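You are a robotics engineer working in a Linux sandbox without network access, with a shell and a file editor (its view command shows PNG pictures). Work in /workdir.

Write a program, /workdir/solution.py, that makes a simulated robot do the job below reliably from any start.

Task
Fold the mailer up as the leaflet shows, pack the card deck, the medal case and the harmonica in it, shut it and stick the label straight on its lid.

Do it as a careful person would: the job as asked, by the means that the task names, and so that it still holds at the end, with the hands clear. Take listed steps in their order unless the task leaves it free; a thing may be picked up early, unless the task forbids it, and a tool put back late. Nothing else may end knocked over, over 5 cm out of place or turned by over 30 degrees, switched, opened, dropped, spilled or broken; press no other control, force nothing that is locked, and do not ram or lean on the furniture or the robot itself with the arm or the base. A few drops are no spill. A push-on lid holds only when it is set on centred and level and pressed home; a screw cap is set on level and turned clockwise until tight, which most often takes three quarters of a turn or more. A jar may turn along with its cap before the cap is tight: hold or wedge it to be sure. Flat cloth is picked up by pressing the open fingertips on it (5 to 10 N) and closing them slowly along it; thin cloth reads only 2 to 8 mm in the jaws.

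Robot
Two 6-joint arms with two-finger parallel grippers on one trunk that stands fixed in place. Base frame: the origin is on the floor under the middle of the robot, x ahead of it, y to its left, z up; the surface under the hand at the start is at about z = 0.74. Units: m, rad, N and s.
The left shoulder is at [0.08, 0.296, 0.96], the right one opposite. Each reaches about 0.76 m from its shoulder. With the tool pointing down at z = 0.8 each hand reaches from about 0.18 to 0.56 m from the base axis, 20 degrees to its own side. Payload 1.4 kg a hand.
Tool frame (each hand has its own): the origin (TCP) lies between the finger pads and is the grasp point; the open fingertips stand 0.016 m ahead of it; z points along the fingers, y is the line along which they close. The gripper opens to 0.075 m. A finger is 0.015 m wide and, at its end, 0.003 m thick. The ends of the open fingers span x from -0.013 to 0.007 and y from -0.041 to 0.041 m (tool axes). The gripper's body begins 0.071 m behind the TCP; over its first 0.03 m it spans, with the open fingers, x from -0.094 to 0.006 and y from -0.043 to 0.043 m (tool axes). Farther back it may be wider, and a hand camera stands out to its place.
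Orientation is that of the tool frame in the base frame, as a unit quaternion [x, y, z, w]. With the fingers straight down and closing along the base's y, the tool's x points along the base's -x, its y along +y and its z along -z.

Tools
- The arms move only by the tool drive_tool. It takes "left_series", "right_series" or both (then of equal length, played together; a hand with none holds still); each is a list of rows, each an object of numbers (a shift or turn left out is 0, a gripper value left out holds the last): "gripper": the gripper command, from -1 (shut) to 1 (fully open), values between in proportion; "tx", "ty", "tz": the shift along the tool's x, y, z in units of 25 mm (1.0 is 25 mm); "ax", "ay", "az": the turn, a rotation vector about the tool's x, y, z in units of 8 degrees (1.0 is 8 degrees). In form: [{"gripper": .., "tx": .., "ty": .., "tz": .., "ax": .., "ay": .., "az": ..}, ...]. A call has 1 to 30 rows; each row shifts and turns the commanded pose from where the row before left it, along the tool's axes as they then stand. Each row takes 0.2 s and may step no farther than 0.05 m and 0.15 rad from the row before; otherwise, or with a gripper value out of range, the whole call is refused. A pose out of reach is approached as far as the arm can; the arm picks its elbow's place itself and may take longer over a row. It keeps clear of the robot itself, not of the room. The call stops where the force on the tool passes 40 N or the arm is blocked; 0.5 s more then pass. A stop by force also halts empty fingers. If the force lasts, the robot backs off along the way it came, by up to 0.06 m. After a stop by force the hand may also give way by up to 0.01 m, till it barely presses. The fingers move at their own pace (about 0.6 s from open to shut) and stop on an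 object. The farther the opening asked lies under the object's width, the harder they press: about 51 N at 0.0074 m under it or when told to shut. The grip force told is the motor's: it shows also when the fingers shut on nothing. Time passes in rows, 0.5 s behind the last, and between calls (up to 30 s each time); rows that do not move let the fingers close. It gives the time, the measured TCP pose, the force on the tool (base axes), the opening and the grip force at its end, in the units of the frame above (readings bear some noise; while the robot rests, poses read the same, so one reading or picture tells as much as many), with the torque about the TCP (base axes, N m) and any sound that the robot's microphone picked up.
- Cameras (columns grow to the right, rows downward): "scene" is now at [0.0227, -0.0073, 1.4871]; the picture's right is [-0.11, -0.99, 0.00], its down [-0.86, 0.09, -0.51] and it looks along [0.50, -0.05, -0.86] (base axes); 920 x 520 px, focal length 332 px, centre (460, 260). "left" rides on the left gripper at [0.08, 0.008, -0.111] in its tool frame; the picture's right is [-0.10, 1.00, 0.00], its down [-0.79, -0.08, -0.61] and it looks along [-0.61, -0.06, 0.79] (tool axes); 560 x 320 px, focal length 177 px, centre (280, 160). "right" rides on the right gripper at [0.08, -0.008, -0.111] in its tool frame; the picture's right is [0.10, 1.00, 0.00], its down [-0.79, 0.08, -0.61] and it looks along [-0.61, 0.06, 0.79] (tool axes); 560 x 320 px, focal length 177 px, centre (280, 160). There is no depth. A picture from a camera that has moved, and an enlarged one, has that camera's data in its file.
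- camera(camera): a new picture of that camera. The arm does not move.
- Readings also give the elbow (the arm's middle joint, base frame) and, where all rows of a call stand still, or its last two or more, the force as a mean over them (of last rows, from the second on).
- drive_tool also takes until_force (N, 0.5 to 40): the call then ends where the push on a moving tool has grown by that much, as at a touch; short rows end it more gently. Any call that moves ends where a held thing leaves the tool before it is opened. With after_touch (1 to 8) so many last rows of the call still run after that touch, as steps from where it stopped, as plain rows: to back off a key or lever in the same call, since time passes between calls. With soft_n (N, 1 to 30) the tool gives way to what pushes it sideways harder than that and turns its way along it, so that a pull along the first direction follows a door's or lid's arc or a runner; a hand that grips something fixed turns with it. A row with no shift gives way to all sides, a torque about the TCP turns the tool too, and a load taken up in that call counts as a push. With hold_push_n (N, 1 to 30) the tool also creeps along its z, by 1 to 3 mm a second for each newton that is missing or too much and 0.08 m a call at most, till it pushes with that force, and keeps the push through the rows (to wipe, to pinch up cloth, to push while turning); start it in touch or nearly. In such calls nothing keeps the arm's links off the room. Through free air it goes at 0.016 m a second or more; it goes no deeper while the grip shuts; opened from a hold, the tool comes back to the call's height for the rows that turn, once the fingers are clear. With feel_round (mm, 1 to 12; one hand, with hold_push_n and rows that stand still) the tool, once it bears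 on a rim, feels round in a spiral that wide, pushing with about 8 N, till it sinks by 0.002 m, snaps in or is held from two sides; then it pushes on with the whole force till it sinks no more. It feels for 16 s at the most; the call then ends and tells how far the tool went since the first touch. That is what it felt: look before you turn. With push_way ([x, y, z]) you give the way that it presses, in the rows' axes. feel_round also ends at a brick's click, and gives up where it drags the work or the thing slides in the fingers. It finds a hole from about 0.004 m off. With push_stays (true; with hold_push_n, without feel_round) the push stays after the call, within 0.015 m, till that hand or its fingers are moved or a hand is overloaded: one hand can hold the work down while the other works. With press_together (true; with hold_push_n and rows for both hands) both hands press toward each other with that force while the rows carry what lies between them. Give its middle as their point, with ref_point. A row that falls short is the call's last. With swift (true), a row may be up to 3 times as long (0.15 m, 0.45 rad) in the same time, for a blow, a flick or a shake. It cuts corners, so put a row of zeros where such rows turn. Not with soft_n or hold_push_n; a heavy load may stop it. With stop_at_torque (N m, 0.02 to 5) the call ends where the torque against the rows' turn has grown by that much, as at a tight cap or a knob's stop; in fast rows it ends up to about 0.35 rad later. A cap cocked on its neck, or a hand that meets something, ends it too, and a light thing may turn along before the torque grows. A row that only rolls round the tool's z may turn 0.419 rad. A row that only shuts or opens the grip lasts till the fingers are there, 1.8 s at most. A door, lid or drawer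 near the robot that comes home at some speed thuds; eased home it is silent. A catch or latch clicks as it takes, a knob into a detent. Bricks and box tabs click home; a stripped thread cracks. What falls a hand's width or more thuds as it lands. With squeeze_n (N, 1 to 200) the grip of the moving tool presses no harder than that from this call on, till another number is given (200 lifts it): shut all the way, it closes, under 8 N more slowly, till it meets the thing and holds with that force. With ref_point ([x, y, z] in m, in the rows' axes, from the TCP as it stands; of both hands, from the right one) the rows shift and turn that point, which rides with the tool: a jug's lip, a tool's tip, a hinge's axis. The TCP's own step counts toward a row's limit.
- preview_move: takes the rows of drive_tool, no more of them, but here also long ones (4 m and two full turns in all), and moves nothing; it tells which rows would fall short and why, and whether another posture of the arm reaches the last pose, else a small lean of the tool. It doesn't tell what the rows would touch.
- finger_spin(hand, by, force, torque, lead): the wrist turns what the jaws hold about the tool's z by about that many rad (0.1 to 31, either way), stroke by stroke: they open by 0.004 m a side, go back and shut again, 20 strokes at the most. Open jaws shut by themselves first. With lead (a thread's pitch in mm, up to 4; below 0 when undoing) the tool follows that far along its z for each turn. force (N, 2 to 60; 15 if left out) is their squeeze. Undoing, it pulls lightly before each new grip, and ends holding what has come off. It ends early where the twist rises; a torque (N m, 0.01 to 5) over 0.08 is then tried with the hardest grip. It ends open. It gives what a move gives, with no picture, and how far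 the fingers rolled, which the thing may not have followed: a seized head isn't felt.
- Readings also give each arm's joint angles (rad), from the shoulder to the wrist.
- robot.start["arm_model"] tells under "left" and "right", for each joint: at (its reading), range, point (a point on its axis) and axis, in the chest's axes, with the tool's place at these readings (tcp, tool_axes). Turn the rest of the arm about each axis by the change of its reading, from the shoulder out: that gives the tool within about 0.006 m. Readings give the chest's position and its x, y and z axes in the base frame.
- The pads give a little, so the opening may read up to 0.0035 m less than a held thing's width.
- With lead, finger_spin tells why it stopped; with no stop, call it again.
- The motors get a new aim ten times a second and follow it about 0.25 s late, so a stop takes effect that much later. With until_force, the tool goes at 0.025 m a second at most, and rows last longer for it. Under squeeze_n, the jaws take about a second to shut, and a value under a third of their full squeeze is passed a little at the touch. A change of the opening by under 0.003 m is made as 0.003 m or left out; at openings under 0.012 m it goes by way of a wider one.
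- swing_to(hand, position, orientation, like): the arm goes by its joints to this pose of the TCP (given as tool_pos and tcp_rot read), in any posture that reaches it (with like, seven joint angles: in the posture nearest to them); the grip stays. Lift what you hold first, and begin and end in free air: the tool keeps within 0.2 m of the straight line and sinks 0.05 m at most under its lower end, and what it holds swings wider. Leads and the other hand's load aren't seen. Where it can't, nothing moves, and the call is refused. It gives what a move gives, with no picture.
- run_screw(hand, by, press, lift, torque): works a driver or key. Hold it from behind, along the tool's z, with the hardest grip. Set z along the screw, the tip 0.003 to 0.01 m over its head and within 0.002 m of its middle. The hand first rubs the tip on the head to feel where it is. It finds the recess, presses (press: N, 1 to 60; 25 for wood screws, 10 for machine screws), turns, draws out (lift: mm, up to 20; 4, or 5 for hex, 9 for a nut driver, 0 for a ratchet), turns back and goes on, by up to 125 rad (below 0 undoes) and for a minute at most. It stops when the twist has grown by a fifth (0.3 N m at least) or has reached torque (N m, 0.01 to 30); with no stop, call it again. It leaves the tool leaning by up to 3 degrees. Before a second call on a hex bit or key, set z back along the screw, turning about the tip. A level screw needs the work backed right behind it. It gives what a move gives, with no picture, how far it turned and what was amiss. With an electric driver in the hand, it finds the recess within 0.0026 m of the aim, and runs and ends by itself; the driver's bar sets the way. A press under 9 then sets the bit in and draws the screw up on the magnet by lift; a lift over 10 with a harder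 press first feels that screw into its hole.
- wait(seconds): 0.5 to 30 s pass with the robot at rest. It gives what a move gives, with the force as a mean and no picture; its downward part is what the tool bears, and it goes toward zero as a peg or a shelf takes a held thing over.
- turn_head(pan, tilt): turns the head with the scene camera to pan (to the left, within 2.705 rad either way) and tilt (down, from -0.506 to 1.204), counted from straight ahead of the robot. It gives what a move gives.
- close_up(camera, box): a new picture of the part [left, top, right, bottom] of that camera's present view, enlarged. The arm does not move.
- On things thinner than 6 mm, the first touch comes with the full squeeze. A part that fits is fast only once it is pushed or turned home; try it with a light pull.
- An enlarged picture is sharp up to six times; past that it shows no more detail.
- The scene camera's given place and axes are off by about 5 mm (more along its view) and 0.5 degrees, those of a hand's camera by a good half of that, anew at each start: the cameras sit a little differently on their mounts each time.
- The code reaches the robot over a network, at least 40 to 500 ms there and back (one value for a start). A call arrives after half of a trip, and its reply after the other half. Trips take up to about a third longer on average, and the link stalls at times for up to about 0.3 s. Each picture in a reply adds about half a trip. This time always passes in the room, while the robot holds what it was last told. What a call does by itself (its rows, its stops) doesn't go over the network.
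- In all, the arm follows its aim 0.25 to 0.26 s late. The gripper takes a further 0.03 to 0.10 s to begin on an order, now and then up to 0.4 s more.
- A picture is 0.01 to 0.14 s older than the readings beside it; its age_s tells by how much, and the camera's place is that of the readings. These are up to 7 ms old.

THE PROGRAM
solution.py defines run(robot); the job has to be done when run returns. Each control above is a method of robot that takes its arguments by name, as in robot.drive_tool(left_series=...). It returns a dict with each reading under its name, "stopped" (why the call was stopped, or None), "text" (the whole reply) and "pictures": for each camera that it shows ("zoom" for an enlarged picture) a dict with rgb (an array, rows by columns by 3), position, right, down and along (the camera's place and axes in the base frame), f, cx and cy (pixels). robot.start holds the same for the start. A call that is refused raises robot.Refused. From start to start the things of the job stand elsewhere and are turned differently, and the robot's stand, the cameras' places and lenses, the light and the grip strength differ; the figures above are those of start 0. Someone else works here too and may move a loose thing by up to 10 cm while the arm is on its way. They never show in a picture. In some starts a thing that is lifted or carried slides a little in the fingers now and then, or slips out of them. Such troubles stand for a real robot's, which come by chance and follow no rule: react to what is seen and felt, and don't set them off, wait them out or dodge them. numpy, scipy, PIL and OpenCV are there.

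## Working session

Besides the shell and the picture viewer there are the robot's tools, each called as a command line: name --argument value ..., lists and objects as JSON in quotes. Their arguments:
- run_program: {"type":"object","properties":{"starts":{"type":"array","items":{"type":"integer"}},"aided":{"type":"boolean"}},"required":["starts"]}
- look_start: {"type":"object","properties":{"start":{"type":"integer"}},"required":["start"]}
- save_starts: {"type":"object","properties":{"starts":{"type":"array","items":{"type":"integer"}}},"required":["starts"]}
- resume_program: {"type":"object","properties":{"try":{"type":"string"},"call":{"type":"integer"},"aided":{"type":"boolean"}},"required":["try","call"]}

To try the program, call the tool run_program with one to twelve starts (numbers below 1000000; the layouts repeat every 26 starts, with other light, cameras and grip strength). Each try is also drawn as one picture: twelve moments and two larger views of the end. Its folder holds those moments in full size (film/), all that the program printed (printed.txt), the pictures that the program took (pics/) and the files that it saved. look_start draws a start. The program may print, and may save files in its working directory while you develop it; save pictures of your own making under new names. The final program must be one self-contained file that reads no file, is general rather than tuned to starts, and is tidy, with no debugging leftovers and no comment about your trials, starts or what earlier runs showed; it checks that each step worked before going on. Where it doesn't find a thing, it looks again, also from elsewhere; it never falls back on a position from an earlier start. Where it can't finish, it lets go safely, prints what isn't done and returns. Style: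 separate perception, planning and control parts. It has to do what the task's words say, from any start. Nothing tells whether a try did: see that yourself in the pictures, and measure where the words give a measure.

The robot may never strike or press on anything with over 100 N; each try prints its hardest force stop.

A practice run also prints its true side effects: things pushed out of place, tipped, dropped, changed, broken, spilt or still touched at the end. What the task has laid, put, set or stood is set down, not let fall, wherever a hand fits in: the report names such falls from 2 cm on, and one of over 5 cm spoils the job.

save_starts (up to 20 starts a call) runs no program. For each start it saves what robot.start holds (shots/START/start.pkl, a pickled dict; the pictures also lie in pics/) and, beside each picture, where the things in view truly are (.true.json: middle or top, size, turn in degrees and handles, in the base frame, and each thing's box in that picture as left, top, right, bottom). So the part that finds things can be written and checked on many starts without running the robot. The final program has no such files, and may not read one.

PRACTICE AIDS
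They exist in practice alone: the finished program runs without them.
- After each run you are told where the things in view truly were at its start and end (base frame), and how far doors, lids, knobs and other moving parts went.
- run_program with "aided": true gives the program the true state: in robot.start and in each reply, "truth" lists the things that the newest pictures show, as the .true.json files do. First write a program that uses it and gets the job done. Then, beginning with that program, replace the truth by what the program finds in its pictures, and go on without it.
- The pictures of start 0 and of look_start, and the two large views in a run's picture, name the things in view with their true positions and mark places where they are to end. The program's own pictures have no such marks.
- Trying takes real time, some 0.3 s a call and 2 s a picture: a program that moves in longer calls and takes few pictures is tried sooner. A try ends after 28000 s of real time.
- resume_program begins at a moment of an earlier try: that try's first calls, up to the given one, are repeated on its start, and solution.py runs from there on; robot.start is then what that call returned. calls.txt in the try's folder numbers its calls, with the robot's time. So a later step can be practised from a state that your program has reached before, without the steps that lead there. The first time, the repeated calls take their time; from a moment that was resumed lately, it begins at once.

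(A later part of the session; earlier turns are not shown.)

```bash
cd /workdir; cat src/e5_layout.py src/g3_items.py
```

```text
# ======================================================================
# Planning: where things go
# ======================================================================

def outward(arm, points):
    return unit((points - arm.base) * [1, 1, 0])


def poking(arm, points, lean=20):
    """Tool axes in the arm's own plane, leant away from the shoulder."""
    return aimed(leaning(outward(arm, points), lean), -outward(arm, points))


def plan_sightings(room, side, mount, count):
    """Joint angles from which pictures of the flat blank tell most about the arm's errors."""
    arm, random, tries = room.hands[side].arm, np.random.default_rng(0), 2500
    tips = random.uniform([0.24, -0.3, TABLE_Z + 0.14], [0.58, 0.3, TABLE_Z + 0.22], (tries, 3)) + 0.3 * arm.base * EY
    ways = turned(EZ, random.uniform(0, 360, (2, tries))) @ EX
    poses = frame(aimed(leaning(ways[0], random.uniform(0, 60, tries)), ways[1]), tips)
    q, slack = arm.reach(poses)
    low_q, low_slack = arm.reach(frame(poses[:, :3, :3], tips - 0.13 * EZ))
    q, low_q = q[slack > 0.2], low_q[low_slack > 0.1][:200]
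    gaps = room.gaps(side, q, WIDE_OPEN)
    q = q[(np.minimum(*gaps["table"]) > 0.115) & (np.min([np.minimum(*pair) for pair in gaps.values()], 0) > 0.04)]
    cameras, information = arm.true_tool(q) @ mount, []
    for camera in cameras:
        points, _, rates = outline_from(camera[:3, 3], room.mailer)
        x, y, z = place(inverse(camera), points).T
        seen = rates[(np.abs(x) < 1.4 * z) & (y > -0.8 * z) & (y < 0.3 * z) & (points[:, 0] > 0.2)]
        information.append(seen.T @ seen / 0.006 ** 2 * (len(seen) > 60) + np.eye(6))
    white, nudges = whitening(arm, q, mount, np.array(information)), 1e-3 * np.diag(ERROR_SPREAD)
    rates = white @ np.stack([camera_nudges(arm, q, mount, arm.errors + d, cameras) for d in nudges], -1) / 1e-3
    gains = np.swapaxes(rates, 1, 2) @ rates
    tip_rates = np.stack([place(arm.true_tool(low_q, arm.errors + d) - arm.true_tool(low_q), TIP) for d in nudges], -1)
    tip_rates = tip_rates.reshape(-1, len(nudges))
    known, chosen = np.eye(len(nudges)), []
    for _ in range(count):
        best = np.argmin(np.sum(np.linalg.inv(known + gains) * (tip_rates.T @ tip_rates), axis=(1, 2)))
        known = known + gains[best]
        chosen.append(q[best])
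        q, gains = np.delete(q, best, 0), np.delete(gains, best, 0)
    tour = [room.hands[side].aim]
    while chosen:
        tour.append(chosen.pop(np.argmin([np.abs(angles - tour[-1]).max() for angles in chosen])))
    return tour[1:]


def tool_margin(room, side, poses, opening, skip=()):
    """How freely the arm takes these tool poses (m): its reach, and its gaps to all but the table and the other arm."""
    q, slack = room.hands[side].arm.reach(poses.reshape(-1, 4, 4))
    margin = np.minimum(np.minimum(slack * 0.08, 0.02), room.hands[side].from_barred(q))
    live = margin > -0.005
    if live.any():
        gaps = room.gaps(side, q[live], opening, skip=[*skip, "arm"])
        del gaps["table"]
        margin[live] = np.minimum(margin[live], np.min([np.minimum(*pair) for pair in gaps.values()], axis=0))
    return margin.reshape(poses.shape[:-2])


def stand_off(room, side, waypoint, shifts):
    """The waypoint, slack and moved by the first of some shifts that leaves the arm most room."""
    choices = [waypoint.slack(shift) for shift in shifts]
    return choices[np.argmax(np.minimum(tool_margin(room, side, np.array([w.pose for w in choices]), 0), 0.006))]


def way_out(arm, waypoint):
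    """The waypoint drawn back along the fingers or, where the arm does not reach so far, more upward."""
    choices = [waypoint.drawn_back(0.05 - rise).but(rise * EZ) for rise in (0, 0.025, 0.05)]
    return choices[np.argmax(np.minimum(arm.reach(np.array([w.pose for w in choices]))[1], 0.03))]


def fixed_gap(room, points):
    return np.min([block.distance(points) for name, block in room.blocks.items() if name not in ITEMS], axis=0)


def ear_margin(room, mailer, side):
    """How freely a finger gets behind a side's back ear, once the items are out of the way."""
    bare = Room(room.hands)
    bare.blocks = {name: block for name, block in room.blocks.items() if name not in ITEMS}
    return rate_pokes(bare, side, ear_touches(mailer, side + " back ear")[0], POKE_AXES, [])[2].max(initial=-0.05)


def choose_station(room, wanted, footprint, work, turns, side):
    """The pose nearest to a wanted one with room for the mailer's footprint, for some work and for a side's ear."""
    shifts = np.stack(np.meshgrid(np.arange(-0.06, 0.04, 0.015), np.arange(-0.03, 0.2, 0.015), turns), -1).reshape(-1, 3)
    numbers = wanted.numbers()[:3] + shifts
    poses = level(*numbers.T, wanted.pose[2, 3])
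    tips = place(inverse(wanted.pose), [w.target for _, path in work for w in path])
    support = place(poses, np.r_[tips[tips[:, 2] < 0.005], PANELS["base"].corners])
    lack = np.maximum(0.02 - fixed_gap(room, place(poses, footprint)).min(1), 0)
    lack += np.maximum(room.table.outside(support).max(1) + 0.015, 0)
    for hand, path in work:
        tools = poses[:, None] @ inverse(wanted.pose) @ np.array([w.pose for w in some(path, min(len(path), 5))])
        margin = tool_margin(room, hand, tools, path[0].opening, ["mailer", *ITEMS])
        lack += np.maximum(0.012 - margin.min(1), 0)
    cost = 20 * lack + np.linalg.norm(shifts * [1.5, 1, 0.003], axis=1)
    checked = set()
    while side and (k := np.argmin(cost)) not in checked:
        cost[k] += 20 * max(0.014 - ear_margin(room, wanted.moved(*numbers[k]), side), 0)
        checked.add(k)
    return wanted.moved(*numbers[np.argmin(cost)])


def walls_work(mailer):
    """The strokes for the long walls; the flick is the first to get out of reach when the blank is dragged amiss."""
    lifted, amiss = mailer.folded({"back wall": 35}), mailer.moved(mailer.x + 0.01, mailer.y, mailer.yaw - 5)
    return [("left", flick(amiss, "back wall", 6)), ("left", wing_lift(raising(mailer), "back wall")),
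            ("left", wing_lift(rocking(mailer), "front wall")), ("left", wall_overfold(lifted, "back wall")),
            ("right", wall_overfold(lifted.folded({"front wall": 20}), "front wall"))]


def side_work(mailer, side):
    return [(side, flick(mailer, side + " outer wall", 4)), (side, side_roll(mailer, side)),
            (side, side_clasp(rolled(mailer, side, 50, 48, 110), side)), (side, side_closing(mailer, side)),
            (OTHER[side], [wall_pinch(mailer, OTHER[side]).drawn_back(gap) for gap in (0, 0.05)])]


def plan_stations(room):
    """Where the mailer is to lie for its long walls, each side and its lid; and the ground that this work covers."""
    upright = {"back wall": 88, "front wall": 88}
    sides = spots_on([side + part for side in SIDES for part in ROLL] + ["base"], 0.01)
    swept = np.concatenate([spots_on(PANELS, 0.01)] + [sides @ turned(EZ, turn).T for turn in (-13, -26, -39)])
    stations, covered = {}, []
    for name, wanted, footprint, work in (
            ("walls", Mailer(0.413, 0.002, -41), swept, walls_work),
            ("right", Mailer(0.425, 0, -90).folded({**upright, "back wall": 78}), sides, lambda mailer: side_work(mailer, "right")),
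            ("left", Mailer(0.425, 0, -90).folded(upright), sides[sides[:, 0] < 0.1], lambda mailer: side_work(mailer, "left")),
            ("lid", Mailer(0.425, 0, -90).folded(upright), PANELS["base"].corners, lid_work)):
        turns = np.arange(-2, 3) * (5 if name == "lid" else 10)
        stations[name] = station = choose_station(room, wanted, footprint, work(wanted), turns, name in SIDES and name)
        tips = np.array([place(w.pose, TIP) for _, path in work(station) for w in path])
        covered += [place(station.pose, footprint), *(tips[tips[:, 2] < TABLE_Z + 0.03] + 0.03 * way for way in (EX, -EX, EY, -EY))]
    return stations, np.concatenate(covered)


LABEL_GRIPS = ((-30, -1), (-15, -1), (30, 1), (15, 1), (0, 1))
LABEL_STATIONS = ((0.43, 0, -90), (0.43, 0.05, -85), (0.44, 0, -68), (0.44, 0.04, -65), (0.44, 0.09, -65))


def plan_label(room, label, boxes):
    """A grip on the label, its bends for taking and for laying it, and the best of some poses of the shut box for that."""
    def best_bend(stroke, bends):
        poses = np.array([[w.pose for w in sum(stroke(bend), [])] for bend in bends])
        margins = np.minimum(tool_margin(room, "right", poses, 0.01, ["mailer", "feeder", "label", *ITEMS]).min(1), 0.012)
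        merits = margins - 0.0002 * np.abs(np.array(bends) - bends[0])
        return merits.max(), bends[np.argmax(merits)], room.hands["right"].arm.reach(poses[np.argmax(merits)])[0]

    plans = []
    for grip in LABEL_GRIPS:
        taking, taking_bend, postures = best_bend(lambda bend: label_taking(label, grip, bend), (36, 28, 44, 52))
        for box in boxes:
            laying, laying_bend, _ = best_bend(lambda bend: label_laying(box, grip, bend), (28, 36, 44))
            crowding = max(0.07 - fixed_gap(room, place(box.pose, spots_on(["base"], 0.02))).min(), 0)
            crowding += max(0.035 - np.min(room.gaps("right", postures, 0.04, box, ["arm"])["mailer"]), 0)
            plans.append((taking + laying - 0.004 * (box is not room.mailer) - 0.3 * crowding, grip, taking_bend, laying_bend, box))
    return max(plans, key=lambda plan: plan[0])[1:]


def stages_to(mailer, goal):
    """Poses of the mailer, close together, on the straight way to a goal."""
    change = np.r_[goal.x - mailer.x, goal.y - mailer.y, wrap(goal.yaw - mailer.yaw)]
    count = int(np.max(np.abs(change) / [0.015, 0.015, 4])) + 2
    return [mailer.moved(*(mailer.numbers()[:3] + change * share)) for share in np.linspace(0, 1, count)]


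def box_grips(sides):
    """Hands and tilts by which the box may be slid, the best first."""
    return [(side, tilt) for tilts in ((HOLD_TILT,), (33,), (20, 5)) for side in sides for tilt in tilts]


def plan_box_grip(room, grips, stages):
    """The first of some grips that will do to take the box through some stages."""
    def margin(grip):
        side, tilt = grip
        path = [wall_pinch(stage, side, tilt=tilt) for stage in stages]
        ends = [w.drawn_back(0.05) for w in (path[0], path[-1])]
        held = ["front wall", "left front ear", "right front ear"]
        return min(tool_margin(room, side, np.array([w.pose for w in path + ends]), 0.03, ["mailer"]).min(),
                   tool_margin(room, side, np.array([path[0].pose, ends[0].pose]), 0.03, held).min() + 0.005, 0.006)

    return max(grips, key=margin)


def is_near(mailer, goal, distance=0.015, turn=5):
    return np.linalg.norm(mailer.pose[:2, 3] - goal.pose[:2, 3]) < distance and abs(wrap(mailer.yaw - goal.yaw)) < turn


def plan_slide(room, mailer, goal):
    """Poses, close together, by way of which the flat blank slides to a goal clear of things."""
    random, tries, middle = np.random.default_rng(0), 400, np.array([0, 0.052, 0])
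    turn = wrap(goal.yaw - mailer.yaw)
    begin, end = (np.tile(np.r_[m.point(*middle)[:2], mailer.yaw], (tries, 1)) for m in (mailer, goal))
    end[:, 2] += turn - 360 * np.sign(turn) * (np.arange(tries) % 4 == 3)
    via = begin + (end - begin) * random.random((tries, 1))
    via[1:, :2] += random.normal(0, 0.07, (tries - 1, 2))
    scale = np.array([1, 1, 0.004])
    legs = [np.linalg.norm((b - a) * scale, axis=1) for a, b in ((begin, via), (via, end))]

    def poses_along(k, counts):
        rows = np.concatenate([np.linspace(begin[k], via[k], counts[0], endpoint=False), np.linspace(via[k], end[k], counts[1])])
        return level(*np.moveaxis(rows, -1, 0), mailer.pose[2, 3]) @ frame(origin=-middle)

    outlines = place(poses_along(slice(None), (10, 11)), OUTLINE[::3])
    cost = legs[0] + legs[1] + 5 * np.maximum(0.36 - via[:, 0], 0)
    for name, block in room.blocks.items():
        lack = np.maximum(0.03 - block.distance(outlines).min(-1), 0).mean(0)
        cost += lack * (15 if name in ITEMS else 300)
    best = np.argmin(cost)
    poses = poses_along(best, (int(legs[0][best] / 0.02) + 1, int(legs[1][best] / 0.02) + 2))
    return [mailer.moved(*T[:2, 3], yaw_of(T)) for T in poses]


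def plan_drag(room, stages):
    """Tracks for two fingertips, far apart on the flat card, that drag it through as many stages as they can."""
    lying = stages[0].lying()
    spots = spots_on(lying, 0.045, 0.014)
    tracks = place(np.array([stage.pose for stage in stages]), spots).swapaxes(0, 1)
    lasts, postures = {}, {}
    for side, hand in room.hands.items():
        axes = poking(hand.arm, tracks)
        poses = frame(axes, tracks - axes @ TIP)
        postures[side] = hand.arm.reach(poses.reshape(-1, 4, 4))[0].reshape(len(spots), -1, 6)
        free = (tool_margin(room, side, poses, 0, ["mailer"]) > 0.015) & (room.table.outside(tracks) < -0.015)
        lasts[side] = np.cumprod(free, axis=1).sum(1) - 1
    last = np.minimum(lasts["left"][:, None], lasts["right"])
    span = np.linalg.norm(spots[:, None] - spots, axis=-1)
    merit = np.where(last > 0, last / (len(stages) - 1) * np.clip((span - 0.1) / 0.2, 0, 1) ** 2 + 0.1 * span, 0)
    for i, j in zip(*np.unravel_index(np.argsort(-merit, axis=None)[:np.sum(merit > 0)], merit.shape)):
        gaps = (room.gaps("left", postures["left"][i, k], 0, skip=["mailer"], other=(postures["right"][j, k], 0))["arm"]
                for k in some(range(last[i, j] + 1), 4))
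        if all(min(pair) > 0.03 for pair in gaps):
            return {"left": tracks[i, :last[i, j] + 1], "right": tracks[j, :last[i, j] + 1]}
    return None


class Ground:
    """A map of how far each spot of the table is from some points."""

    STEP, CORNER = 0.005, np.array([-0.2, -1.0])

    def __init__(self, points):
        free = np.ones((300, 400), np.uint8)
        free[self.cells(points)] = 0
        self.map = cv2.distanceTransform(free, cv2.DIST_L2, 5) * self.STEP

    def cells(self, points):
        return tuple(np.moveaxis(np.clip((points[..., :2] - self.CORNER) / self.STEP, 0, [299, 399]).astype(int), -1, 0))

    def gap(self, poses, size):
        """How far an item of this size at these poses is from the points."""
        body = np.array([(x, y, 0) for x in np.linspace(-0.5, 0.5, 5) for y in (-0.5, 0, 0.5)]) * size
        return self.map[self.cells(place(poses, body))].min(-1)


def ground_under(mailer):
    return Ground(np.concatenate([place(T, spots_on([name], 0.005)) for name, T in mailer.frames().items()]))


STEEP = 36


def grasps_of(item, tilts=(-30, -15, 0, 12, 24, STEEP, 48)):
    """Tool poses, in an item's frame, that take it across its width; a steep tilt is what fits into the box."""
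    poses = []
    for flip in (0, 180):
        for tilt in tilts:
            axes = aimed(-EZ, turned(EZ, flip) @ EX) @ turned(EY, -tilt)
            lowest = (axes @ (TIP_CORNERS - PAD).T)[2].min()
            poses.append(frame(axes, EZ * (0.003 - item.size[2] / 2 - lowest) - axes @ PAD))
    return np.array(poses)


def plan_transfer(room, name, places, costs, lift, skip=()):
    """The hand, grasp and place that suit best for moving an item to one of some places; and the margin (m)."""
    item, skip, plans = room.blocks[name], [name, *skip], []
    grasps = grasps_of(item)

    def margins(side, poses, opening, rise):
        return np.min([tool_margin(room, side, frame(origin=up * EZ) @ poses, opening, skip) for up in (0, rise / 2, rise)], 0)

    for side in SIDES:
        pick = margins(side, item.pose @ grasps, WIDE_OPEN, 0.035)
        usable = np.argsort(-pick)[:max(np.sum(pick > 0), 1)]
        put = margins(side, places[:, None] @ grasps[usable], item.size[1] + 0.012, lift)
        margin = np.minimum(pick[usable], put)
        merit = margin + 0.1 * (pick[usable] + put) - costs[:, None] + 0.005 * -SIGN[side] * item.centre[1]
        k, g = np.unravel_index(np.argmax(merit), merit.shape)
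        plans.append((merit[k, g], side, grasps[usable[g]], places[k], margin[k, g]))
    return max(plans, key=lambda plan: plan[0])[1:]


def lies_in(mailer, item):
    return bool(np.all(np.abs(place(inverse(mailer.pose), item.centre)[:2]) < (0.085, 0.055)))


def packing_places(mailer, item, below):
    """Poses for an item on a stack in the box, well back, where wings and tuck pass it; and what speaks against each."""
    yaw, roll = (v.ravel() for v in np.meshgrid(np.arange(0, 360, 15), np.array([0, -1, 1]) * np.degrees(0.007 / item.size[1])))
    height = CARD / 2 + below + item.size[2] / 2 + item.size[1] / 2 * np.abs(np.sin(np.radians(roll)))
    poses = mailer.pose @ frame(turned(EZ, yaw) @ turned(EX, roll), height[:, None] * EZ + 0.01 * EY)
    reach = item.size[0] / 2 * np.abs(np.sin(np.radians(yaw))) + item.size[1] / 2 * np.abs(np.cos(np.radians(yaw)))
    return poses, 0.0002 * np.abs(roll) + np.maximum(reach - 0.035, 0) * np.interp(below, [0.017, 0.034], [0.1, 0.6])


def parking_places(room, name, ground, poses=None):
    """The best poses on free ground for an item, from which it can be packed, and what speaks against each."""
    item = room.blocks[name]
    if poses is None:
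        x, y, turn = (v.ravel() for v in np.meshgrid(np.arange(0.24, 0.67, 0.02), np.arange(-0.62, 0.63, 0.02), (-40, 0, 40, 180)))
        poses = level(x, y, np.degrees(np.arctan2(y - 0.3 * np.sign(y), x - 0.08)) + turn, item.centre[2])
    jaws = place(poses, np.array([(u, v, 0) for u in (-0.05, 0, 0.05) for v in (-0.045, 0.045)]))
    others = np.min([block.distance(jaws).min(1) for other, block in room.blocks.items() if other != name], axis=0)
    lack = np.maximum(0.035 - ground.gap(poses, item.size), 0) + np.maximum(0.025 - others, 0)
    lack += np.maximum(room.table.outside(jaws).max(1) + 0.025, 0)
    costs = lack + 0.02 * np.linalg.norm(poses[:, :2, 3] - item.centre[:2], axis=1) + 0.05 * np.maximum(poses[:, 0, 3] - 0.55, 0)
    best = np.argsort(costs)[:400]
    poses, steep = poses[best], grasps_of(item, [STEEP])
    margins = [tool_margin(room, side, poses[:, None] @ steep, WIDE_OPEN, [name, *room.mailer.lying()]) for side in SIDES]
    costs = costs[best] + np.maximum(0.015 - np.max(margins, axis=(0, 2)), 0)
    best = np.argsort(costs)[:120]
    return poses[best], costs[best]


def plan_drawing(room, name):
    """A shift that brings an item where it can be grasped."""
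    item = room.blocks[name]
    shifts = np.array([length * turned(EZ, way) @ EX for length in np.arange(0.04, 0.17, 0.02) for way in range(0, 360, 15)])
    poses, costs = parking_places(room, name, ground_under(room.mailer), frame(origin=shifts) @ item.pose)
    grasps = poses[:, None] @ grasps_of(item)
    margins = np.max([tool_margin(room, side, grasps, WIDE_OPEN, [name, *room.mailer.lying()]) for side in SIDES], axis=0)
    return poses[np.argmin(0.3 * costs - np.sort(margins)[:, -3:].mean(1)), :3, 3] - item.centre


# ======================================================================
# The job: moving the items and laying the blank ready
# ======================================================================

def holding(pose, opening):
    return Waypoint(pose[:3, :3], place(pose, PAD), PAD, opening)


def holds(hand, item):
    return abs(hand.opening - item.size[1]) < 0.007


def draw_item(bench, name):
    """Drag an item that cannot be grasped to where it can, with a fingertip on its top."""
    item = bench.room.blocks[name]
    side = "left" if item.centre[1] > 0 else "right"
    shift = plan_drawing(bench.room, name)
    spot = place(item.pose, [0.015 * np.sign(shift @ item.pose[:3, 0]), 0, item.size[2] / 2])
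    touches = [Touch(spot + shift * share, -EZ, -4 * EZ + 2 * unit(shift) * (share > 0), bench.mailer) for share in np.linspace(0, 1, 6)]
    del bench.room.blocks[name]
    path, _ = plan_pokes(bench.room, side, touches, 3)
    bench.room.blocks[name] = item
    if path is None:
        raise Setback(f"the {name} is out of reach")
    bench.press(side, path[0])
    bench.control.move(side, *path, pace=0.01)
    bench.release(side)
    find_things(bench, [name])


def pick_up(bench, name, places, costs, lift, skip):
    """Take an item, in a way that suits one of some places for it; gives the hand, the grasp and the place."""
    room, control, sought = bench.room, bench.control, False
    for _ in range(6):
        side, grasp, goal, margin = plan_transfer(room, name, places, costs, lift, skip)
        if margin < 0.001:
            draw_item(bench, name)
            continue
        item, hand = room.blocks[name], bench.hands[side]
        bench.park(OTHER[side])
        bench.travel(side, holding(item.pose @ grasp, WIDE_OPEN).but(0.04 * EZ))
        if not sight_thing(bench, name, bench.eyes.from_hand(side), item.centre, (0.11, 0.11)) and not sought:
            find_things(bench, [name])
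            sought = True
            continue
        seen, sought = room.blocks[name], False
        if np.linalg.norm(seen.centre - item.centre) > 0.015 or abs(seen.yaw - item.yaw) > 12:
            continue
        down = holding(seen.pose @ grasp, WIDE_OPEN)
        control.move(side, down.but(0.025 * EZ), down)
        control.grip(side, 12)
        if holds(hand, item):
            return side, grasp, goal
        bench.let_go(side, opening=WIDE_OPEN)
    raise Setback(f"the {name} cannot be picked up")


def set_down(bench, side, item, grasp, goal, lift):
    hand, control, down = bench.hands[side], bench.control, holding(goal @ grasp, 0)
    control.move(side, hand.here().but(0.03 * EZ, opening=0))
    bench.travel(side, down.but(lift * EZ), 0.012)
    control.move(side, down.but(0.01 * EZ), pace=0.012)
    control.move(side, down, down.but(force=-2 * EZ), pace=0.005)
    if not holds(hand, item):
        raise Setback("an item has slipped")
    hand.arm.load, control.settings, loose = NO_LOAD, {"squeeze_n": 200}, down.but(opening=item.size[1] + 0.012)
    control.move(side, *[loose.but(force=-EZ)] * 3, loose.but(lift * EZ), pace=0.012)


def move_item(bench, name, places, costs, lift=0.035, skip=()):
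    """Carry an item to the best of some places and set it down there; if that fails, put it back."""
    side, grasp, goal = pick_up(bench, name, places, costs, lift, skip)
    hand, item = bench.hands[side], bench.room.blocks.pop(name)
    x, y = item.size[:2] / 2 - 0.01
    hand.arm.load = capsule_spheres([(5, *place(inverse(grasp), [[-x, v, 0], [x, v, 0]]), 0.012) for v in (-y, y)])
    try:
        set_down(bench, side, item, grasp, goal, lift)
    except Setback:
        bench.lost, goal = name, item.pose
        if holds(hand, item):
            set_down(bench, side, item, grasp, goal, 0.035)
        else:
            goal = level(*hand.pose[:2, 3], item.yaw, item.centre[2])
        raise
    finally:
        bench.room.blocks[name] = Block(goal[:3, 3], yaw_of(goal), item.size)


def clear_ground(bench):
    """Choose where the mailer is to be folded, and move the items that lie in its way."""
    room = bench.room
    find_things(bench, ["label", *ITEMS])
    bench.stations, covered = plan_stations(room)
    swept = [place(stage.pose, spots_on(PANELS, 0.01)) for stage in plan_slide(room, bench.mailer, bench.stations["walls"])]
    ground = Ground(np.concatenate([covered, *swept]))
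    for name in ITEMS:
        if ground.gap(room.blocks[name].pose, room.blocks[name].size) < 0.02:
            move_item(bench, name, *parking_places(room, name, ground), skip=bench.mailer.lying())


def drag_along(bench, tracks, force=8):
    """Press two fingertips on the card and lead them along their tracks."""
    paths = {}
    for side, track in tracks.items():
        pulls = 0.55 * force * unit(np.diff(track, axis=0, prepend=track[:1]))
        paths[side] = [Waypoint(poking(bench.hands[side].arm, spot), spot, TIP, 0, pull - force * EZ)
                       for spot, pull in zip(track, pulls)]
    for side in SIDES:
        bench.park(side)
    for side, path in paths.items():
        bench.travel(side, path[0].slack(0.025 * EZ))
    bench.control.follow(**{side: [path[0].slack(), path[0]] for side, path in paths.items()})
    bench.control.follow(0.012, **paths)
    bench.control.follow(**{side: [path[-1].but(force=-force * EZ), path[-1].slack(), path[-1].slack(0.04 * EZ)]
                            for side, path in paths.items()})


def lay_blank(bench):
    """Drag the flat blank to where its long walls are folded."""
    goal = bench.stations["walls"]
    for _ in range(14):
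        measure_blank(bench, find_blank(look_out(bench, LOOKOUTS[0]))[0])
        if is_near(bench.mailer, goal):
            return
        tracks = plan_drag(bench.room, plan_slide(bench.room, bench.mailer, goal))
        if tracks is None:
            break
        drag_along(bench, tracks)
    raise Setback("the blank cannot be dragged into place")
```

```bash
cd /workdir; ls runs/098_start125; cat runs/098_start*/printed.txt | cut -c1-220 | head -60
```

```text
calls.txt
film
film.png
pics
printed.txt
solution.py
The mailer is folded, packed, shut and labelled.
Setback in the step 'fold the left side': a move was stopped: stopped in row 4 (right hand): the force on the tool passed its limit at 40 N (the readings are from after the stop); the commanded pose is now the measured o
The mailer is folded, packed, shut and labelled.
The mailer is folded, packed, shut and labelled.
The mailer is folded, packed, shut and labelled.
Setback in the step 'shut the lid': a move was stopped: stopped in row 6 (right hand): the held thing left the tool; the commanded pose is now the measured one.
The mailer is folded, packed, shut and labelled.
The mailer is folded, packed, shut and labelled.
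Setback in the step 'fold the long walls': a move was stopped: stopped in row 14 (right hand): the arm was blocked (hand on something outside); the commanded pose is now the measured one.
Setback in the step 'fold the long walls': a move was stopped: stopped in row 14 (right hand): the arm was blocked (hand on something outside); the commanded pose is now the measured one.
The mailer is folded, packed, shut and labelled.
Setback in the step 'fold the right side': a move was stopped: stopped in row 2 (right hand): the held thing left the tool; the commanded pose is now the measured one.
The mailer is folded, packed, shut and labelled.
The mailer is folded, packed, shut and labelled.
The mailer is folded, packed, shut and labelled.
The mailer is folded, packed, shut and labelled.
The mailer is folded, packed, shut and labelled.
```

```bash
cd /workdir; cat src/g1_bench.py src/g2_survey.py
```

```text
# ======================================================================
# The job: moves and looks that all steps share
# ======================================================================

class Bench:
    """The robot at its table: control, cameras and the picture of the room that they share."""

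    def __init__(self, robot):
        self.robot = robot
        self.control = Controller(robot)
        self.hands = self.control.hands
        self.eyes = Eyes(robot, self.hands)
        self.room = Room(self.hands)
        self.tipped = 0
        self.label = None
        self.label_way = None
        self.stations = None
        self.packed = []
        self.lost = None

    @property
    def mailer(self):
        return self.room.mailer

    def travel(self, side, waypoint, margin=0.02, skip=(), exact=True):
        """Take a hand through free air to a waypoint."""
        hand = self.hands[side]
        q, slack = hand.arm.reach(waypoint.pose)
        opening = max(hand.opening, waypoint.opening or 0)
        routes = (self.room.route(side, hand.aim, q, opening, gap, skip) for gap in (margin, margin / 2, 0.002))
        route = next(filter(None, routes), None) if slack > -0.02 else None
        if route is None:
            raise Setback(f"the {side} hand has no clear way")
        self.control.glide(side, route, waypoint)
        if exact:
            self.control.confirm(side)

    def park(self, side, spot=(0.25, 0.33, 0.92)):
        hand, spot = self.hands[side], np.array(spot) * [1, -SIGN[side], 1]
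        parked = Waypoint(poking(hand.arm, spot, 10), spot)
        if not np.allclose(hand.goal.pose, parked.pose, atol=0.002):
            self.travel(side, parked, exact=False)

    def measure(self, expected, hands, slid, alternatives=()):
        """The shape that fits new pictures best, and the share of the card that it gets wrong."""
        expected = {"base": (0, 0.1), **expected}
        guess = self.mailer.folded({name: angle for name, (angle, _) in expected.items()})
        spread = np.r_[slid, slid, 500 * slid, [expected.get(name, (0, 3))[1] for name in CREASES]]
        corners = np.concatenate([place(T, PANELS[name].corners) for name, T in guess.frames().items()])
        views = [self.eyes.close_up(corners, 0.02 + 2 * slid)] + [self.eyes.from_hand(side) for side in hands]
        return fit_mailer(views, [guess, *map(guess.folded, alternatives)], spread, self.mailer)

    def look(self, expected=None, hands=(), slid=0.004):
        """Measure the mailer anew; `expected` gives an angle and its spread for creases that may have changed."""
        mailer, wrong = self.measure(expected or {}, hands, slid)
        if wrong > 0.22:
            raise Setback("the mailer does not lie as it should")
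        self.room.mailer, self.tipped = mailer.folded({"base": 0}), mailer.angles["base"]

    def press(self, side, waypoint):
        self.travel(side, waypoint.drawn_back(0.04 + 0.1 * np.sin(np.radians(self.tipped))))
        self.control.move(side, waypoint.slack(), waypoint, pace=0.012)

    def release(self, side, pace=0.012):
        """Take a pressing hand off."""
        here = self.hands[side].here()
        self.control.move(side, here.but(0.003 * EZ), here.drawn_back(0.04), pace=pace)

    def pinch(self, opening=0.03, **grips):
        """Shut the jaws of one or both hands on the card."""
        for side, waypoint in grips.items():
            self.travel(side, waypoint.drawn_back(0.045, opening=opening))
        self.control.follow(0.012, **{side: [w.slack(opening=opening)] + [w.slack(opening=0)] * 4 for side, w in grips.items()})
        if any(not 0.0007 < self.hands[side].opening < 0.006 for side in grips):
            raise Setback("the jaws have missed the card")

    def let_go(self, *sides, opening=0.03):
        self.control.settings = {"squeeze_n": 200}
        places = {side: self.hands[side].here() for side in sides}
        self.control.follow(0.012, **{side: [w] + [w.but(opening=opening)] * 2 for side, w in places.items()})
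        self.control.follow(0.012, **{side: [way_out(self.hands[side].arm, w.but(opening=opening))] for side, w in places.items()})

    def engaged(self, side, gap):
        hand = self.hands[side]
        return self.room.clearance(side, hand.q, hand.opening, skip=["arm", "body"]) < gap

    def draw_out(self, side):
        """Open a hand and take it out of the card."""
        hand = self.hands[side]
        self.let_go(side, opening=min(hand.opening + 0.015, WIDE_OPEN))
        with suppress(Setback):
            for _ in range(2):
                if self.engaged(side, 0.008):
                    self.control.move(side, way_out(hand.arm, hand.goal), pace=0.012)

    def stand_back(self):
        """Let go of whatever the hands hold or press on, the one that has held still last, and park them."""
        for hand in self.hands.values():
            hand.arm.load = NO_LOAD
        engaged = [side for side in sorted(SIDES, key=lambda side: side not in self.control.working) if self.engaged(side, 0.025)]
        for side in engaged * 3:
            if side in engaged:
                with suppress(Setback):
                    self.draw_out(side)
                    engaged.remove(side)
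        for side in SIDES * 2:
            if side not in engaged:
                with suppress(Setback):
                    self.park(side)


# ======================================================================
# The job: finding things and calibrating
# ======================================================================

LOOKOUTS = ((0.22, 0.41, 1.01), (0.33, 0.17, 1.0), (0.4, 0.42, 0.96), (0.23, 0.24, 1.0))
FLAT = [0.3] * len(CREASES)
RESTING_ANGLES = [{side + part: angle for part, angle in zip(ROLL, angles)}
                  for side in SIDES for angles in ((48, 48, 15), (51, 44, 66), (90, 93, 87))]
RESTING_ANGLES += [{"lid": lid, "tuck flap": tuck, **dict.fromkeys(WINGS, wings)}
                   for lid, tuck, wings in ((0, 0, 52), (-8, 65, 52), (35, 65, 85), (88, 88, 89))]


def look_out(bench, lookout):
    for side in SIDES:
        bench.park(side, lookout)
    return bench.eyes.overview()


def measure_blank(bench, rough):
    view = bench.eyes.close_up(place(rough.pose, OUTLINE), 0.03)
    bench.room.mailer, _ = fit_mailer([view], [rough], np.r_[0.01, 0.01, 2.4, FLAT], rough)
    return view


def find_mailer(bench):
    """Find the table and the flat blank on it, and set the head's camera right by the blank."""
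    bench.control.take(bench.robot.turn_head(pan=0, tilt=1.05))
    for lookout in LOOKOUTS:
        view = look_out(bench, lookout)
        bench.room.table, depth = find_table(view)
        rough, score = find_blank(view)
        depth = max(depth, place(rough.pose, OUTLINE)[:, 0].max() + 0.02)
        right, left = np.percentile(bench.room.table.corners[:, 1], [0, 100])
        bench.room.blocks.update({"leaflet": Block((depth + 0.1, 0, TABLE_Z), 0, (0.2, 2, 0.5)),
                                  "left end": Block((0.5, max(left, 0.5) + 0.12, TABLE_Z), 0, (2, 0.2, 2)),
                                  "right end": Block((0.5, min(right, -0.5) - 0.15, TABLE_Z), 0, (2, 0.2, 0.2))})
        if score > 0.45:
            view = measure_blank(bench, rough)
            if locate_camera(view, bench.mailer, np.repeat([0.006, 0.009], 3)) is not None:
                bench.eyes.scene_correction = view.pose @ inverse(view.stated)
                return
    raise Setback("the mailer is not to be seen")


def find_mailer_again(bench, creases):
    """With the hands away, look for the mailer ever farther from where it should be, and from the shapes that it rests in."""
    def near(spot, spread, slid, *alternatives):
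        bench.room.mailer = believed.moved(spot.x, spot.y, spot.yaw)
        return bench.measure({name: (believed.angles[name], spread) for name in creases}, (), slid, alternatives)

    look_out(bench, LOOKOUTS[0])
    believed, fits = bench.mailer, []
    resting = [angles for angles in RESTING_ANGLES if set(angles) <= set(creases)]
    for spread, slid in ((8, 0.015), (8, 0.04), (8, 0.08), (20, 0.03), (20, 0.06), (45, 0.03), (30, 0.08), (45, 0.05)):
        rough, _ = near(believed, spread, slid, *resting[-1:])
        rough, _ = near(rough, spread, slid / 3, *resting[-1:])
        fits.append(near(rough, spread, 0.004, *resting))
        mailer, wrong = min(fits, key=lambda fit: fit[1])
        if wrong < 0.1:
            break
    bench.room.mailer = mailer
    bench.look({name: (mailer.angles[name], 6) for name in creases})


def calibrate(bench, side):
    """Learn an arm's errors from what its camera sees of the flat blank."""
    hand, eyes, blank = bench.hands[side], bench.eyes, bench.mailer
    sightings = []
    for q in plan_sightings(bench.room, side, eyes.mounts[side], 9):
        pose = hand.arm.true_tool(q)
        bench.travel(side, Waypoint(pose[:3, :3], place(pose, TIP), opening=WIDE_OPEN), 0.05, exact=False)
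        view = eyes.from_hand(side)
        information = locate_camera(view, blank, np.repeat([0.015, 0.05] if len(sightings) < 3 else [0.01, 0.025], 3))
        if information is not None:
            sightings.append((hand.q, view.pose, information))
            hand.arm.errors, misfits = fit_arm(hand.arm, eyes.mounts[side], sightings)
    bench.park(side, LOOKOUTS[0])
    measure_blank(bench, find_blank(eyes.overview())[0])
    moved = np.abs(bench.mailer.pose - blank.pose)
    if moved[:2, 3].max() > 0.002 or moved[0, :2].max() > 0.01:
        raise Setback("the mailer has moved")
    if len(sightings) < 6 or np.median(misfits) > 2.5:
        raise Setback(f"the {side} hand's camera does not agree with its arm")


def sight_thing(bench, name, view, middle, half):
    """Note where an item or the label lies, if the view shows it well enough."""
    room = bench.room
    if name == "label":
        label, score = find_feeder(view, middle, half)
        if score > 0.5:
            bench.label = label
            room.blocks.update(feeder_blocks(label))
    else:
        others = [block for other, block in room.blocks.items() if other != name and other in (*ITEMS, "feeder", "label")]
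        item, score = find_item(view, name, middle, half, hidden_by(view, room.mailer, others))
        if score > 0.5:
            known = room.blocks.get(name, item)
            room.blocks[name] = Block(item.centre, known.yaw + wrap(item.yaw - known.yaw, 180), item.size)
    return score > 0.5


def find_things(bench, names):
    """Look for things all over the table, from the head and then from the hands, with the arms here and there."""
    def found(name, view, closer):
        if not sight_thing(bench, name, view, (0.47, 0), (0.33, 0.68)):
            return False
        middle = bench.label[:3, 3] if name == "label" else bench.room.blocks[name].centre
        return sight_thing(bench, name, bench.eyes.close_up(middle, 0.11) if closer else view, middle, (0.03, 0.03))

    for from_head in (True, False):
        for lookout in LOOKOUTS:
            overview = look_out(bench, lookout)
            for view in [overview] if from_head else map(bench.eyes.from_hand, SIDES):
                names = [name for name in names if not found(name, view, from_head)]
                if not names:
                    return
    raise Setback("not to be seen: " + ", ".join(names))
```

```bash
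cd /workdir; cat src/f_control.py; cat src/g6_label.py; grep -n "Refused" src/*.py
```

```text
# ======================================================================
# Control
# ======================================================================

class Setback(Exception):
    """A step did not go as planned."""


class Hand:
    """One arm's model, what it was last told and what it last read."""

    def __init__(self, start, side):
        self.side = side
        self.arm = Arm(start, side)
        self.barred = []
        self.read(start)
        self.adopt_reading()

    def read(self, reply):
        axes = Rotation.from_quat(reply[self.side + "_tcp_rot"]).as_matrix()
        self.read_pose = frame(axes, reply[self.side + "_tool_pos"])
        self.q = self.arm.solve(self.read_pose)[0]
        self.opening = reply[self.side + "_width"]

    def adopt_reading(self):
        self.command = self.read_pose
        self.aim = self.q
        self.lead = np.zeros(6)
        self.goal = Waypoint(self.pose[:3, :3], place(self.pose, TIP), opening=self.opening)

    @property
    def pose(self):
        return self.arm.true_tool(self.q)

    def postures(self):
        """Joint angles and opening, as they are and as they are commanded."""
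        return [(self.q, self.opening), (self.arm.solve(self.command)[0], self.opening)]

    def from_barred(self, q):
        """A margin (m) from the postures in which the robot has found the arm too near its body."""
        return np.min([0.05 * np.linalg.norm(q - barred, axis=-1) - 0.02 for barred in self.barred] + [1 + 0 * q[..., 0]], axis=0)

    def body_gap(self, q):
        centres, radii = self.arm.spheres(q, self.opening)
        return np.min(np.minimum(PLATFORM.distance(centres), TRUNK.distance(centres)) - radii)

    def here(self):
        """The goal without its force, at the place that the tool has got to."""
        return self.goal.slack(-self.miss())

    def miss(self):
        """From where the goal's tool point is to where it should be."""
        return self.goal.target - place(self.pose, self.goal.point)

    def force(self):
        """The force that the tool exerts, from how far the soft joints trail their command."""
        torques = JOINT_STIFFNESS * (self.arm.solve(self.command)[0] - self.q)
        J = self.arm.jacobian(self.q, self.goal.point)[:3]
        weights = 1 / (JOINT_STIFFNESS * JOINT_LAG)
        return np.linalg.lstsq(J.T * weights[:, None], torques * weights, rcond=None)[0]

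    def command_for(self, q, push):
        """The tool pose to command for the next joint aim: ahead of it by the joints' friction."""
        self.lead = np.clip(self.lead + 2 * (q - self.aim), -JOINT_LAG, JOINT_LAG)
        self.aim = q
        return self.arm.tool(q + push + self.lead)

    def motor_aims(self, waypoints):
        """Joint angles at the waypoints, and what is added to them to exert the waypoints' forces."""
        q, _ = self.arm.reach(np.array([w.pose for w in waypoints]))
        J = [self.arm.jacobian(angles, w.point)[:3] for angles, w in zip(q, waypoints)]
        return q, np.array([j.T @ w.force for j, w in zip(J, waypoints)]) / JOINT_STIFFNESS


class Controller:
    """Turns waypoints into rows for the robot."""

    def __init__(self, robot):
        self.robot = robot
        self.hands = {side: Hand(robot.start, side) for side in SIDES}
        self.settings = {}
        self.working = []
        self.clicks = 0

    def take(self, reply):
        self.clicks += sum(line.count("click") for line in reply["text"].splitlines() if line.startswith("heard"))
        for hand in self.hands.values():
            hand.read(reply)
        return reply

    def wait(self, seconds):
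        self.take(self.robot.wait(seconds=seconds))

    def follow(self, pace=0.008, **paths):
        """Lead each named hand through its waypoints; `pace` is the longest step (m) in 0.2 s."""
        count = max(len(path) for path in paths.values())
        fine = {side: [] for side in paths}
        for i in range(count):
            legs = {}
            for side, path in paths.items():
                begin = fine[side][-1] if fine[side] else self.hands[side].goal
                legs[side] = (begin, path[min(i, len(path) - 1)])
            steps = max(self.steps_for(side, *leg, pace) for side, leg in legs.items())
            for side, (begin, end) in legs.items():
                fine[side] += [begin.toward(end, (k + 1) / steps) for k in range(steps)]
        self.play({side: (*self.hands[side].motor_aims(path), path) for side, path in fine.items()})

    def steps_for(self, side, begin, end, pace):
        hand = self.hands[side]
        q, push = hand.motor_aims([begin, end])
        first, last = hand.arm.tool(q + push)
        length = np.linalg.norm(last[:3, 3] - first[:3, 3])
        turn = np.linalg.norm(rotation_vector(first[:3, :3].T @ last[:3, :3]))
        return max(1, int(np.ceil(max(length / pace, turn / min(0.12, 10 * pace)))))

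    def play(self, plans):
        """Send joint aims (angles, additions for force, waypoints) to the robot."""
        for side, (q, _, _) in plans.items():
            if self.hands[side].body_gap(q) < min(0.002, self.hands[side].body_gap(self.hands[side].q) - 0.003):
                raise Setback(f"the {side} arm would meet the robot's body")
        rows = {side: [] for side in plans}
        for aims in zip(*(zip(*plan) for plan in plans.values())):
            hands = [self.hands[side] for side in plans]
            commands = [hand.command_for(q, push) for hand, (q, push, _) in zip(hands, aims)]
            steps = [inverse(hand.command) @ command for hand, command in zip(hands, commands)]
            parts = 1 + int(max(max(np.linalg.norm(step[:3, 3]) / 0.048, np.linalg.norm(rotation_vector(step[:3, :3])) / 0.145)
                                for step in steps))
            if len(rows[hands[0].side]) + parts > 30:
                self.send(rows)
                rows = {side: [] for side in plans}
            for hand, command, step, (_, _, goal) in zip(hands, commands, steps, aims):
                rows[hand.side] += self.rows_for(step, parts, goal.opening)
                hand.command = command
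                hand.goal = goal.but(opening=hand.goal.opening if goal.opening is None else goal.opening)
        self.send(rows)

    def send(self, rows):
        reply = self.take(self.robot.drive_tool(**{side + "_series": rows[side] for side in rows}, **self.settings))
        self.settings, self.working = {}, list(rows)
        if reply["stopped"]:
            self.halt(SIDES, "a move was stopped: " + reply["stopped"])
        for side in rows:
            if side + " hand out of reach" in reply["text"] and not self.confirm(side):
                if "the robot's body" in reply["text"]:
                    self.hands[side].barred.append(self.hands[side].aim)
                self.halt(rows, f"the {side} hand does not get there")

    def halt(self, sides, trouble):
        """Leave some hands where they have got to, and give up the move."""
        for side in sides:
            self.hands[side].adopt_reading()
            self.confirm(side)
        raise Setback(trouble)

    @staticmethod
    def rows_for(step, parts, opening):
        turn = rotation_vector(step[:3, :3]) / parts
        rows = []
        for k in range(parts):
            shift = rotation(-k * turn) @ step[:3, 3] / parts
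            values = np.r_[shift / 0.025, np.degrees(turn) / 8]
            rows.append(dict(zip(("tx", "ty", "tz", "ax", "ay", "az"), map(float, values))))
            if opening is not None:
                rows[-1]["gripper"] = float(np.clip(2 * opening / WIDE_OPEN - 1, -1, 1))
        return rows

    def move(self, side, *path, pace=0.008):
        self.follow(pace, **{side: list(path)})

    def glide(self, side, joints, end):
        """Go through free air along straight lines between joint angles, ending at the waypoint `end`."""
        q = [joints[0]]
        for a, b in zip(joints[:-1], joints[1:]):
            steps = int(np.ceil(np.abs((b - a) / [0.08, 0.08, 0.1, 0.14, 0.14, 0.14]).max() + 1e-9))
            q += list(np.linspace(a, b, steps + 1)[1:])
        q = np.array(q[1:])
        self.play({side: (q, 0 * q, [end] * len(q))})

    def confirm(self, side):
        """Restate the command in absolute terms, as the robot alters rows that come too near itself."""
        command = self.hands[side].command
        try:
            self.take(self.robot.swing_to(hand=side, position=command[:3, 3].tolist(),
                                          orientation=Rotation.from_matrix(command[:3, :3]).as_quat().tolist()))
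        except self.robot.Refused:
            return False
        return True

    def grip(self, side, force):
        """Shut the jaws on a thing, pressing no harder than `force` (N)."""
        self.settings = {"squeeze_n": force}
        self.move(side, *[self.hands[side].goal.but(opening=0)] * 6)


# ======================================================================
# The job: the label
# ======================================================================

def shift_shut_box(bench, goal):
    """Slide the shut box between a fingertip of each hand."""
    stages, paths = stages_to(bench.mailer, goal), {}
    for side, sign in SIGN.items():
        touches = [Touch(box.point(sign * 0.1, 0, 0.04), box.way(-sign, 0, 0), 5 * box.way(-sign, 0, 0), box) for box in stages]
        paths[side], _ = plan_pokes(bench.room, side, touches, 3)
        if paths[side] is None:
            raise Setback("the box cannot be shifted")
    for side, path in paths.items():
        bench.travel(side, path[0].slack(-0.004 * path[0].force + 0.01 * EZ))
    bench.control.follow(**{side: [path[0].slack(-0.001 * path[0].force), *path, path[-1].slack(),
                                   path[-1].slack(-0.004 * path[-1].force + 0.02 * EZ)] for side, path in paths.items()})
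    bench.room.mailer = stages[-1]
    bench.stand_back()
    bench.look(slid=0.008)


def label_on_lid(bench):
    """The label's frame in that of its place on the lid, or None if it is not seen there."""
    goal = bench.mailer.pose @ LABEL_ON_LID
    view = bench.eyes.close_up(goal[:3, 3], 0.1)
    label, score = find_label(view, goal, (0.04, 0.04), np.arange(-30, 31, 3), view.card | view.table)
    return inverse(goal) @ label if score > 0.6 else None


def make_ready_for_label(bench):
    """Shift the shut box till the label can be both taken and laid on it; gives the grip and the two bends."""
    for stations in (LABEL_STATIONS, LABEL_STATIONS, ()):
        *way, box = plan_label(bench.room, bench.label, [bench.mailer] + [bench.mailer.moved(*pose) for pose in stations])
        if box is bench.mailer:
            return way
        shift_shut_box(bench, box)


def plan_laying(bench, way):
    """The right hand's strokes that lay the label and leave it, and the left hand's press that pins it meanwhile."""
    grip, _, bend = way
    laying, leaving = label_laying(bench.mailer, grip, bend)
    pin, _ = plan_pokes(bench.room, "left", label_dabs(bench.mailer, [(-0.01, 0.028)], 6), 2,
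                        postures_on(bench.hands["right"], laying[-1:] + leaving, 4))
    if pin is None:
        raise Setback("the label cannot be pinned")
    return laying, leaving, pin[1]


def take_label(bench):
    grip, bend, _ = way = make_ready_for_label(bench)
    plan_laying(bench, way)
    for attempt in range(4):
        label = bench.label
        bench.travel("right", label_taking(label, grip, bend)[0][0].but(0.015 * EZ), 0.012)
        if not sight_thing(bench, "label", bench.eyes.from_hand("right"), label[:3, 3], (0.03, 0.03)) and attempt < 2:
            find_things(bench, ["label"])
        elif np.abs(bench.label - label)[:2, 3].max() < 0.012:
            bench.label_way, (closing, peeling) = way, label_taking(bench.label, grip, bend)
            bench.control.move("right", *closing, pace=0.006)
            bench.control.move("right", *peeling)
            return
    raise Setback("the label cannot be taken")


def label_in_hand(bench):
    """Whether the fingers have gone for the label before, and it is no longer on its feeder."""
    if bench.label_way:
        bench.control.grip("right", 200)
        try:
            find_things(bench, ["label"])
        except Setback:
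            return True
    return False


def stick_label(bench):
    """The label clings to the fingers, so the left hand pins it to the lid before they let go."""
    if label_on_lid(bench) is not None:
        return
    if not label_in_hand(bench):
        take_label(bench)
    with suppress(Setback):
        bench.look(slid=0.008)
    laying, leaving, pin = plan_laying(bench, bench.label_way)
    bench.travel("right", laying[0].but(0.02 * EZ))
    bench.control.move("right", *laying, pace=0.005)
    bench.press("left", pin)
    bench.control.move("right", *leaving, pace=0.005)
    bench.release("left")
    bench.stand_back()
    bench.look(slid=0.008)
    if label_on_lid(bench) is None:
        raise Setback("the label is not on the lid")


def press_label(bench):
    """Press the whole label down, from its far end to its near one."""
    label = label_on_lid(bench)
    if label is None:
        raise Setback("the label is not on the lid")
    grid = [(x * (-1) ** k, y, 0) for k, y in enumerate(np.linspace(0.036, -0.036, 5)) for x in (-0.024, 0, 0.024)]
    path, _ = plan_pokes(bench.room, "right", label_dabs(bench.mailer, place(label, grid)[:, :2]), 2)
    if path is None:
        raise Setback("the label is out of reach")
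    bench.travel("right", path[0].but(0.015 * EZ))
    bench.control.move("right", *[w for k, w in enumerate(path) for _ in range(1 + (k % 3 == 1))], pace=0.012)
    bench.release("right")
    bench.stand_back()


def check_label(bench):
    bench.look(slid=0.008)
    label = label_on_lid(bench)
    if label is None or abs(yaw_of(label)) > 5 or np.linalg.norm(label[:2, 3]) > 0.015:
        raise Setback("the label is not straight in its place")
src/f_control.py:187:        except self.robot.Refused:
src/h_run.py:48:        except (Setback, bench.robot.Refused) as setback:
```

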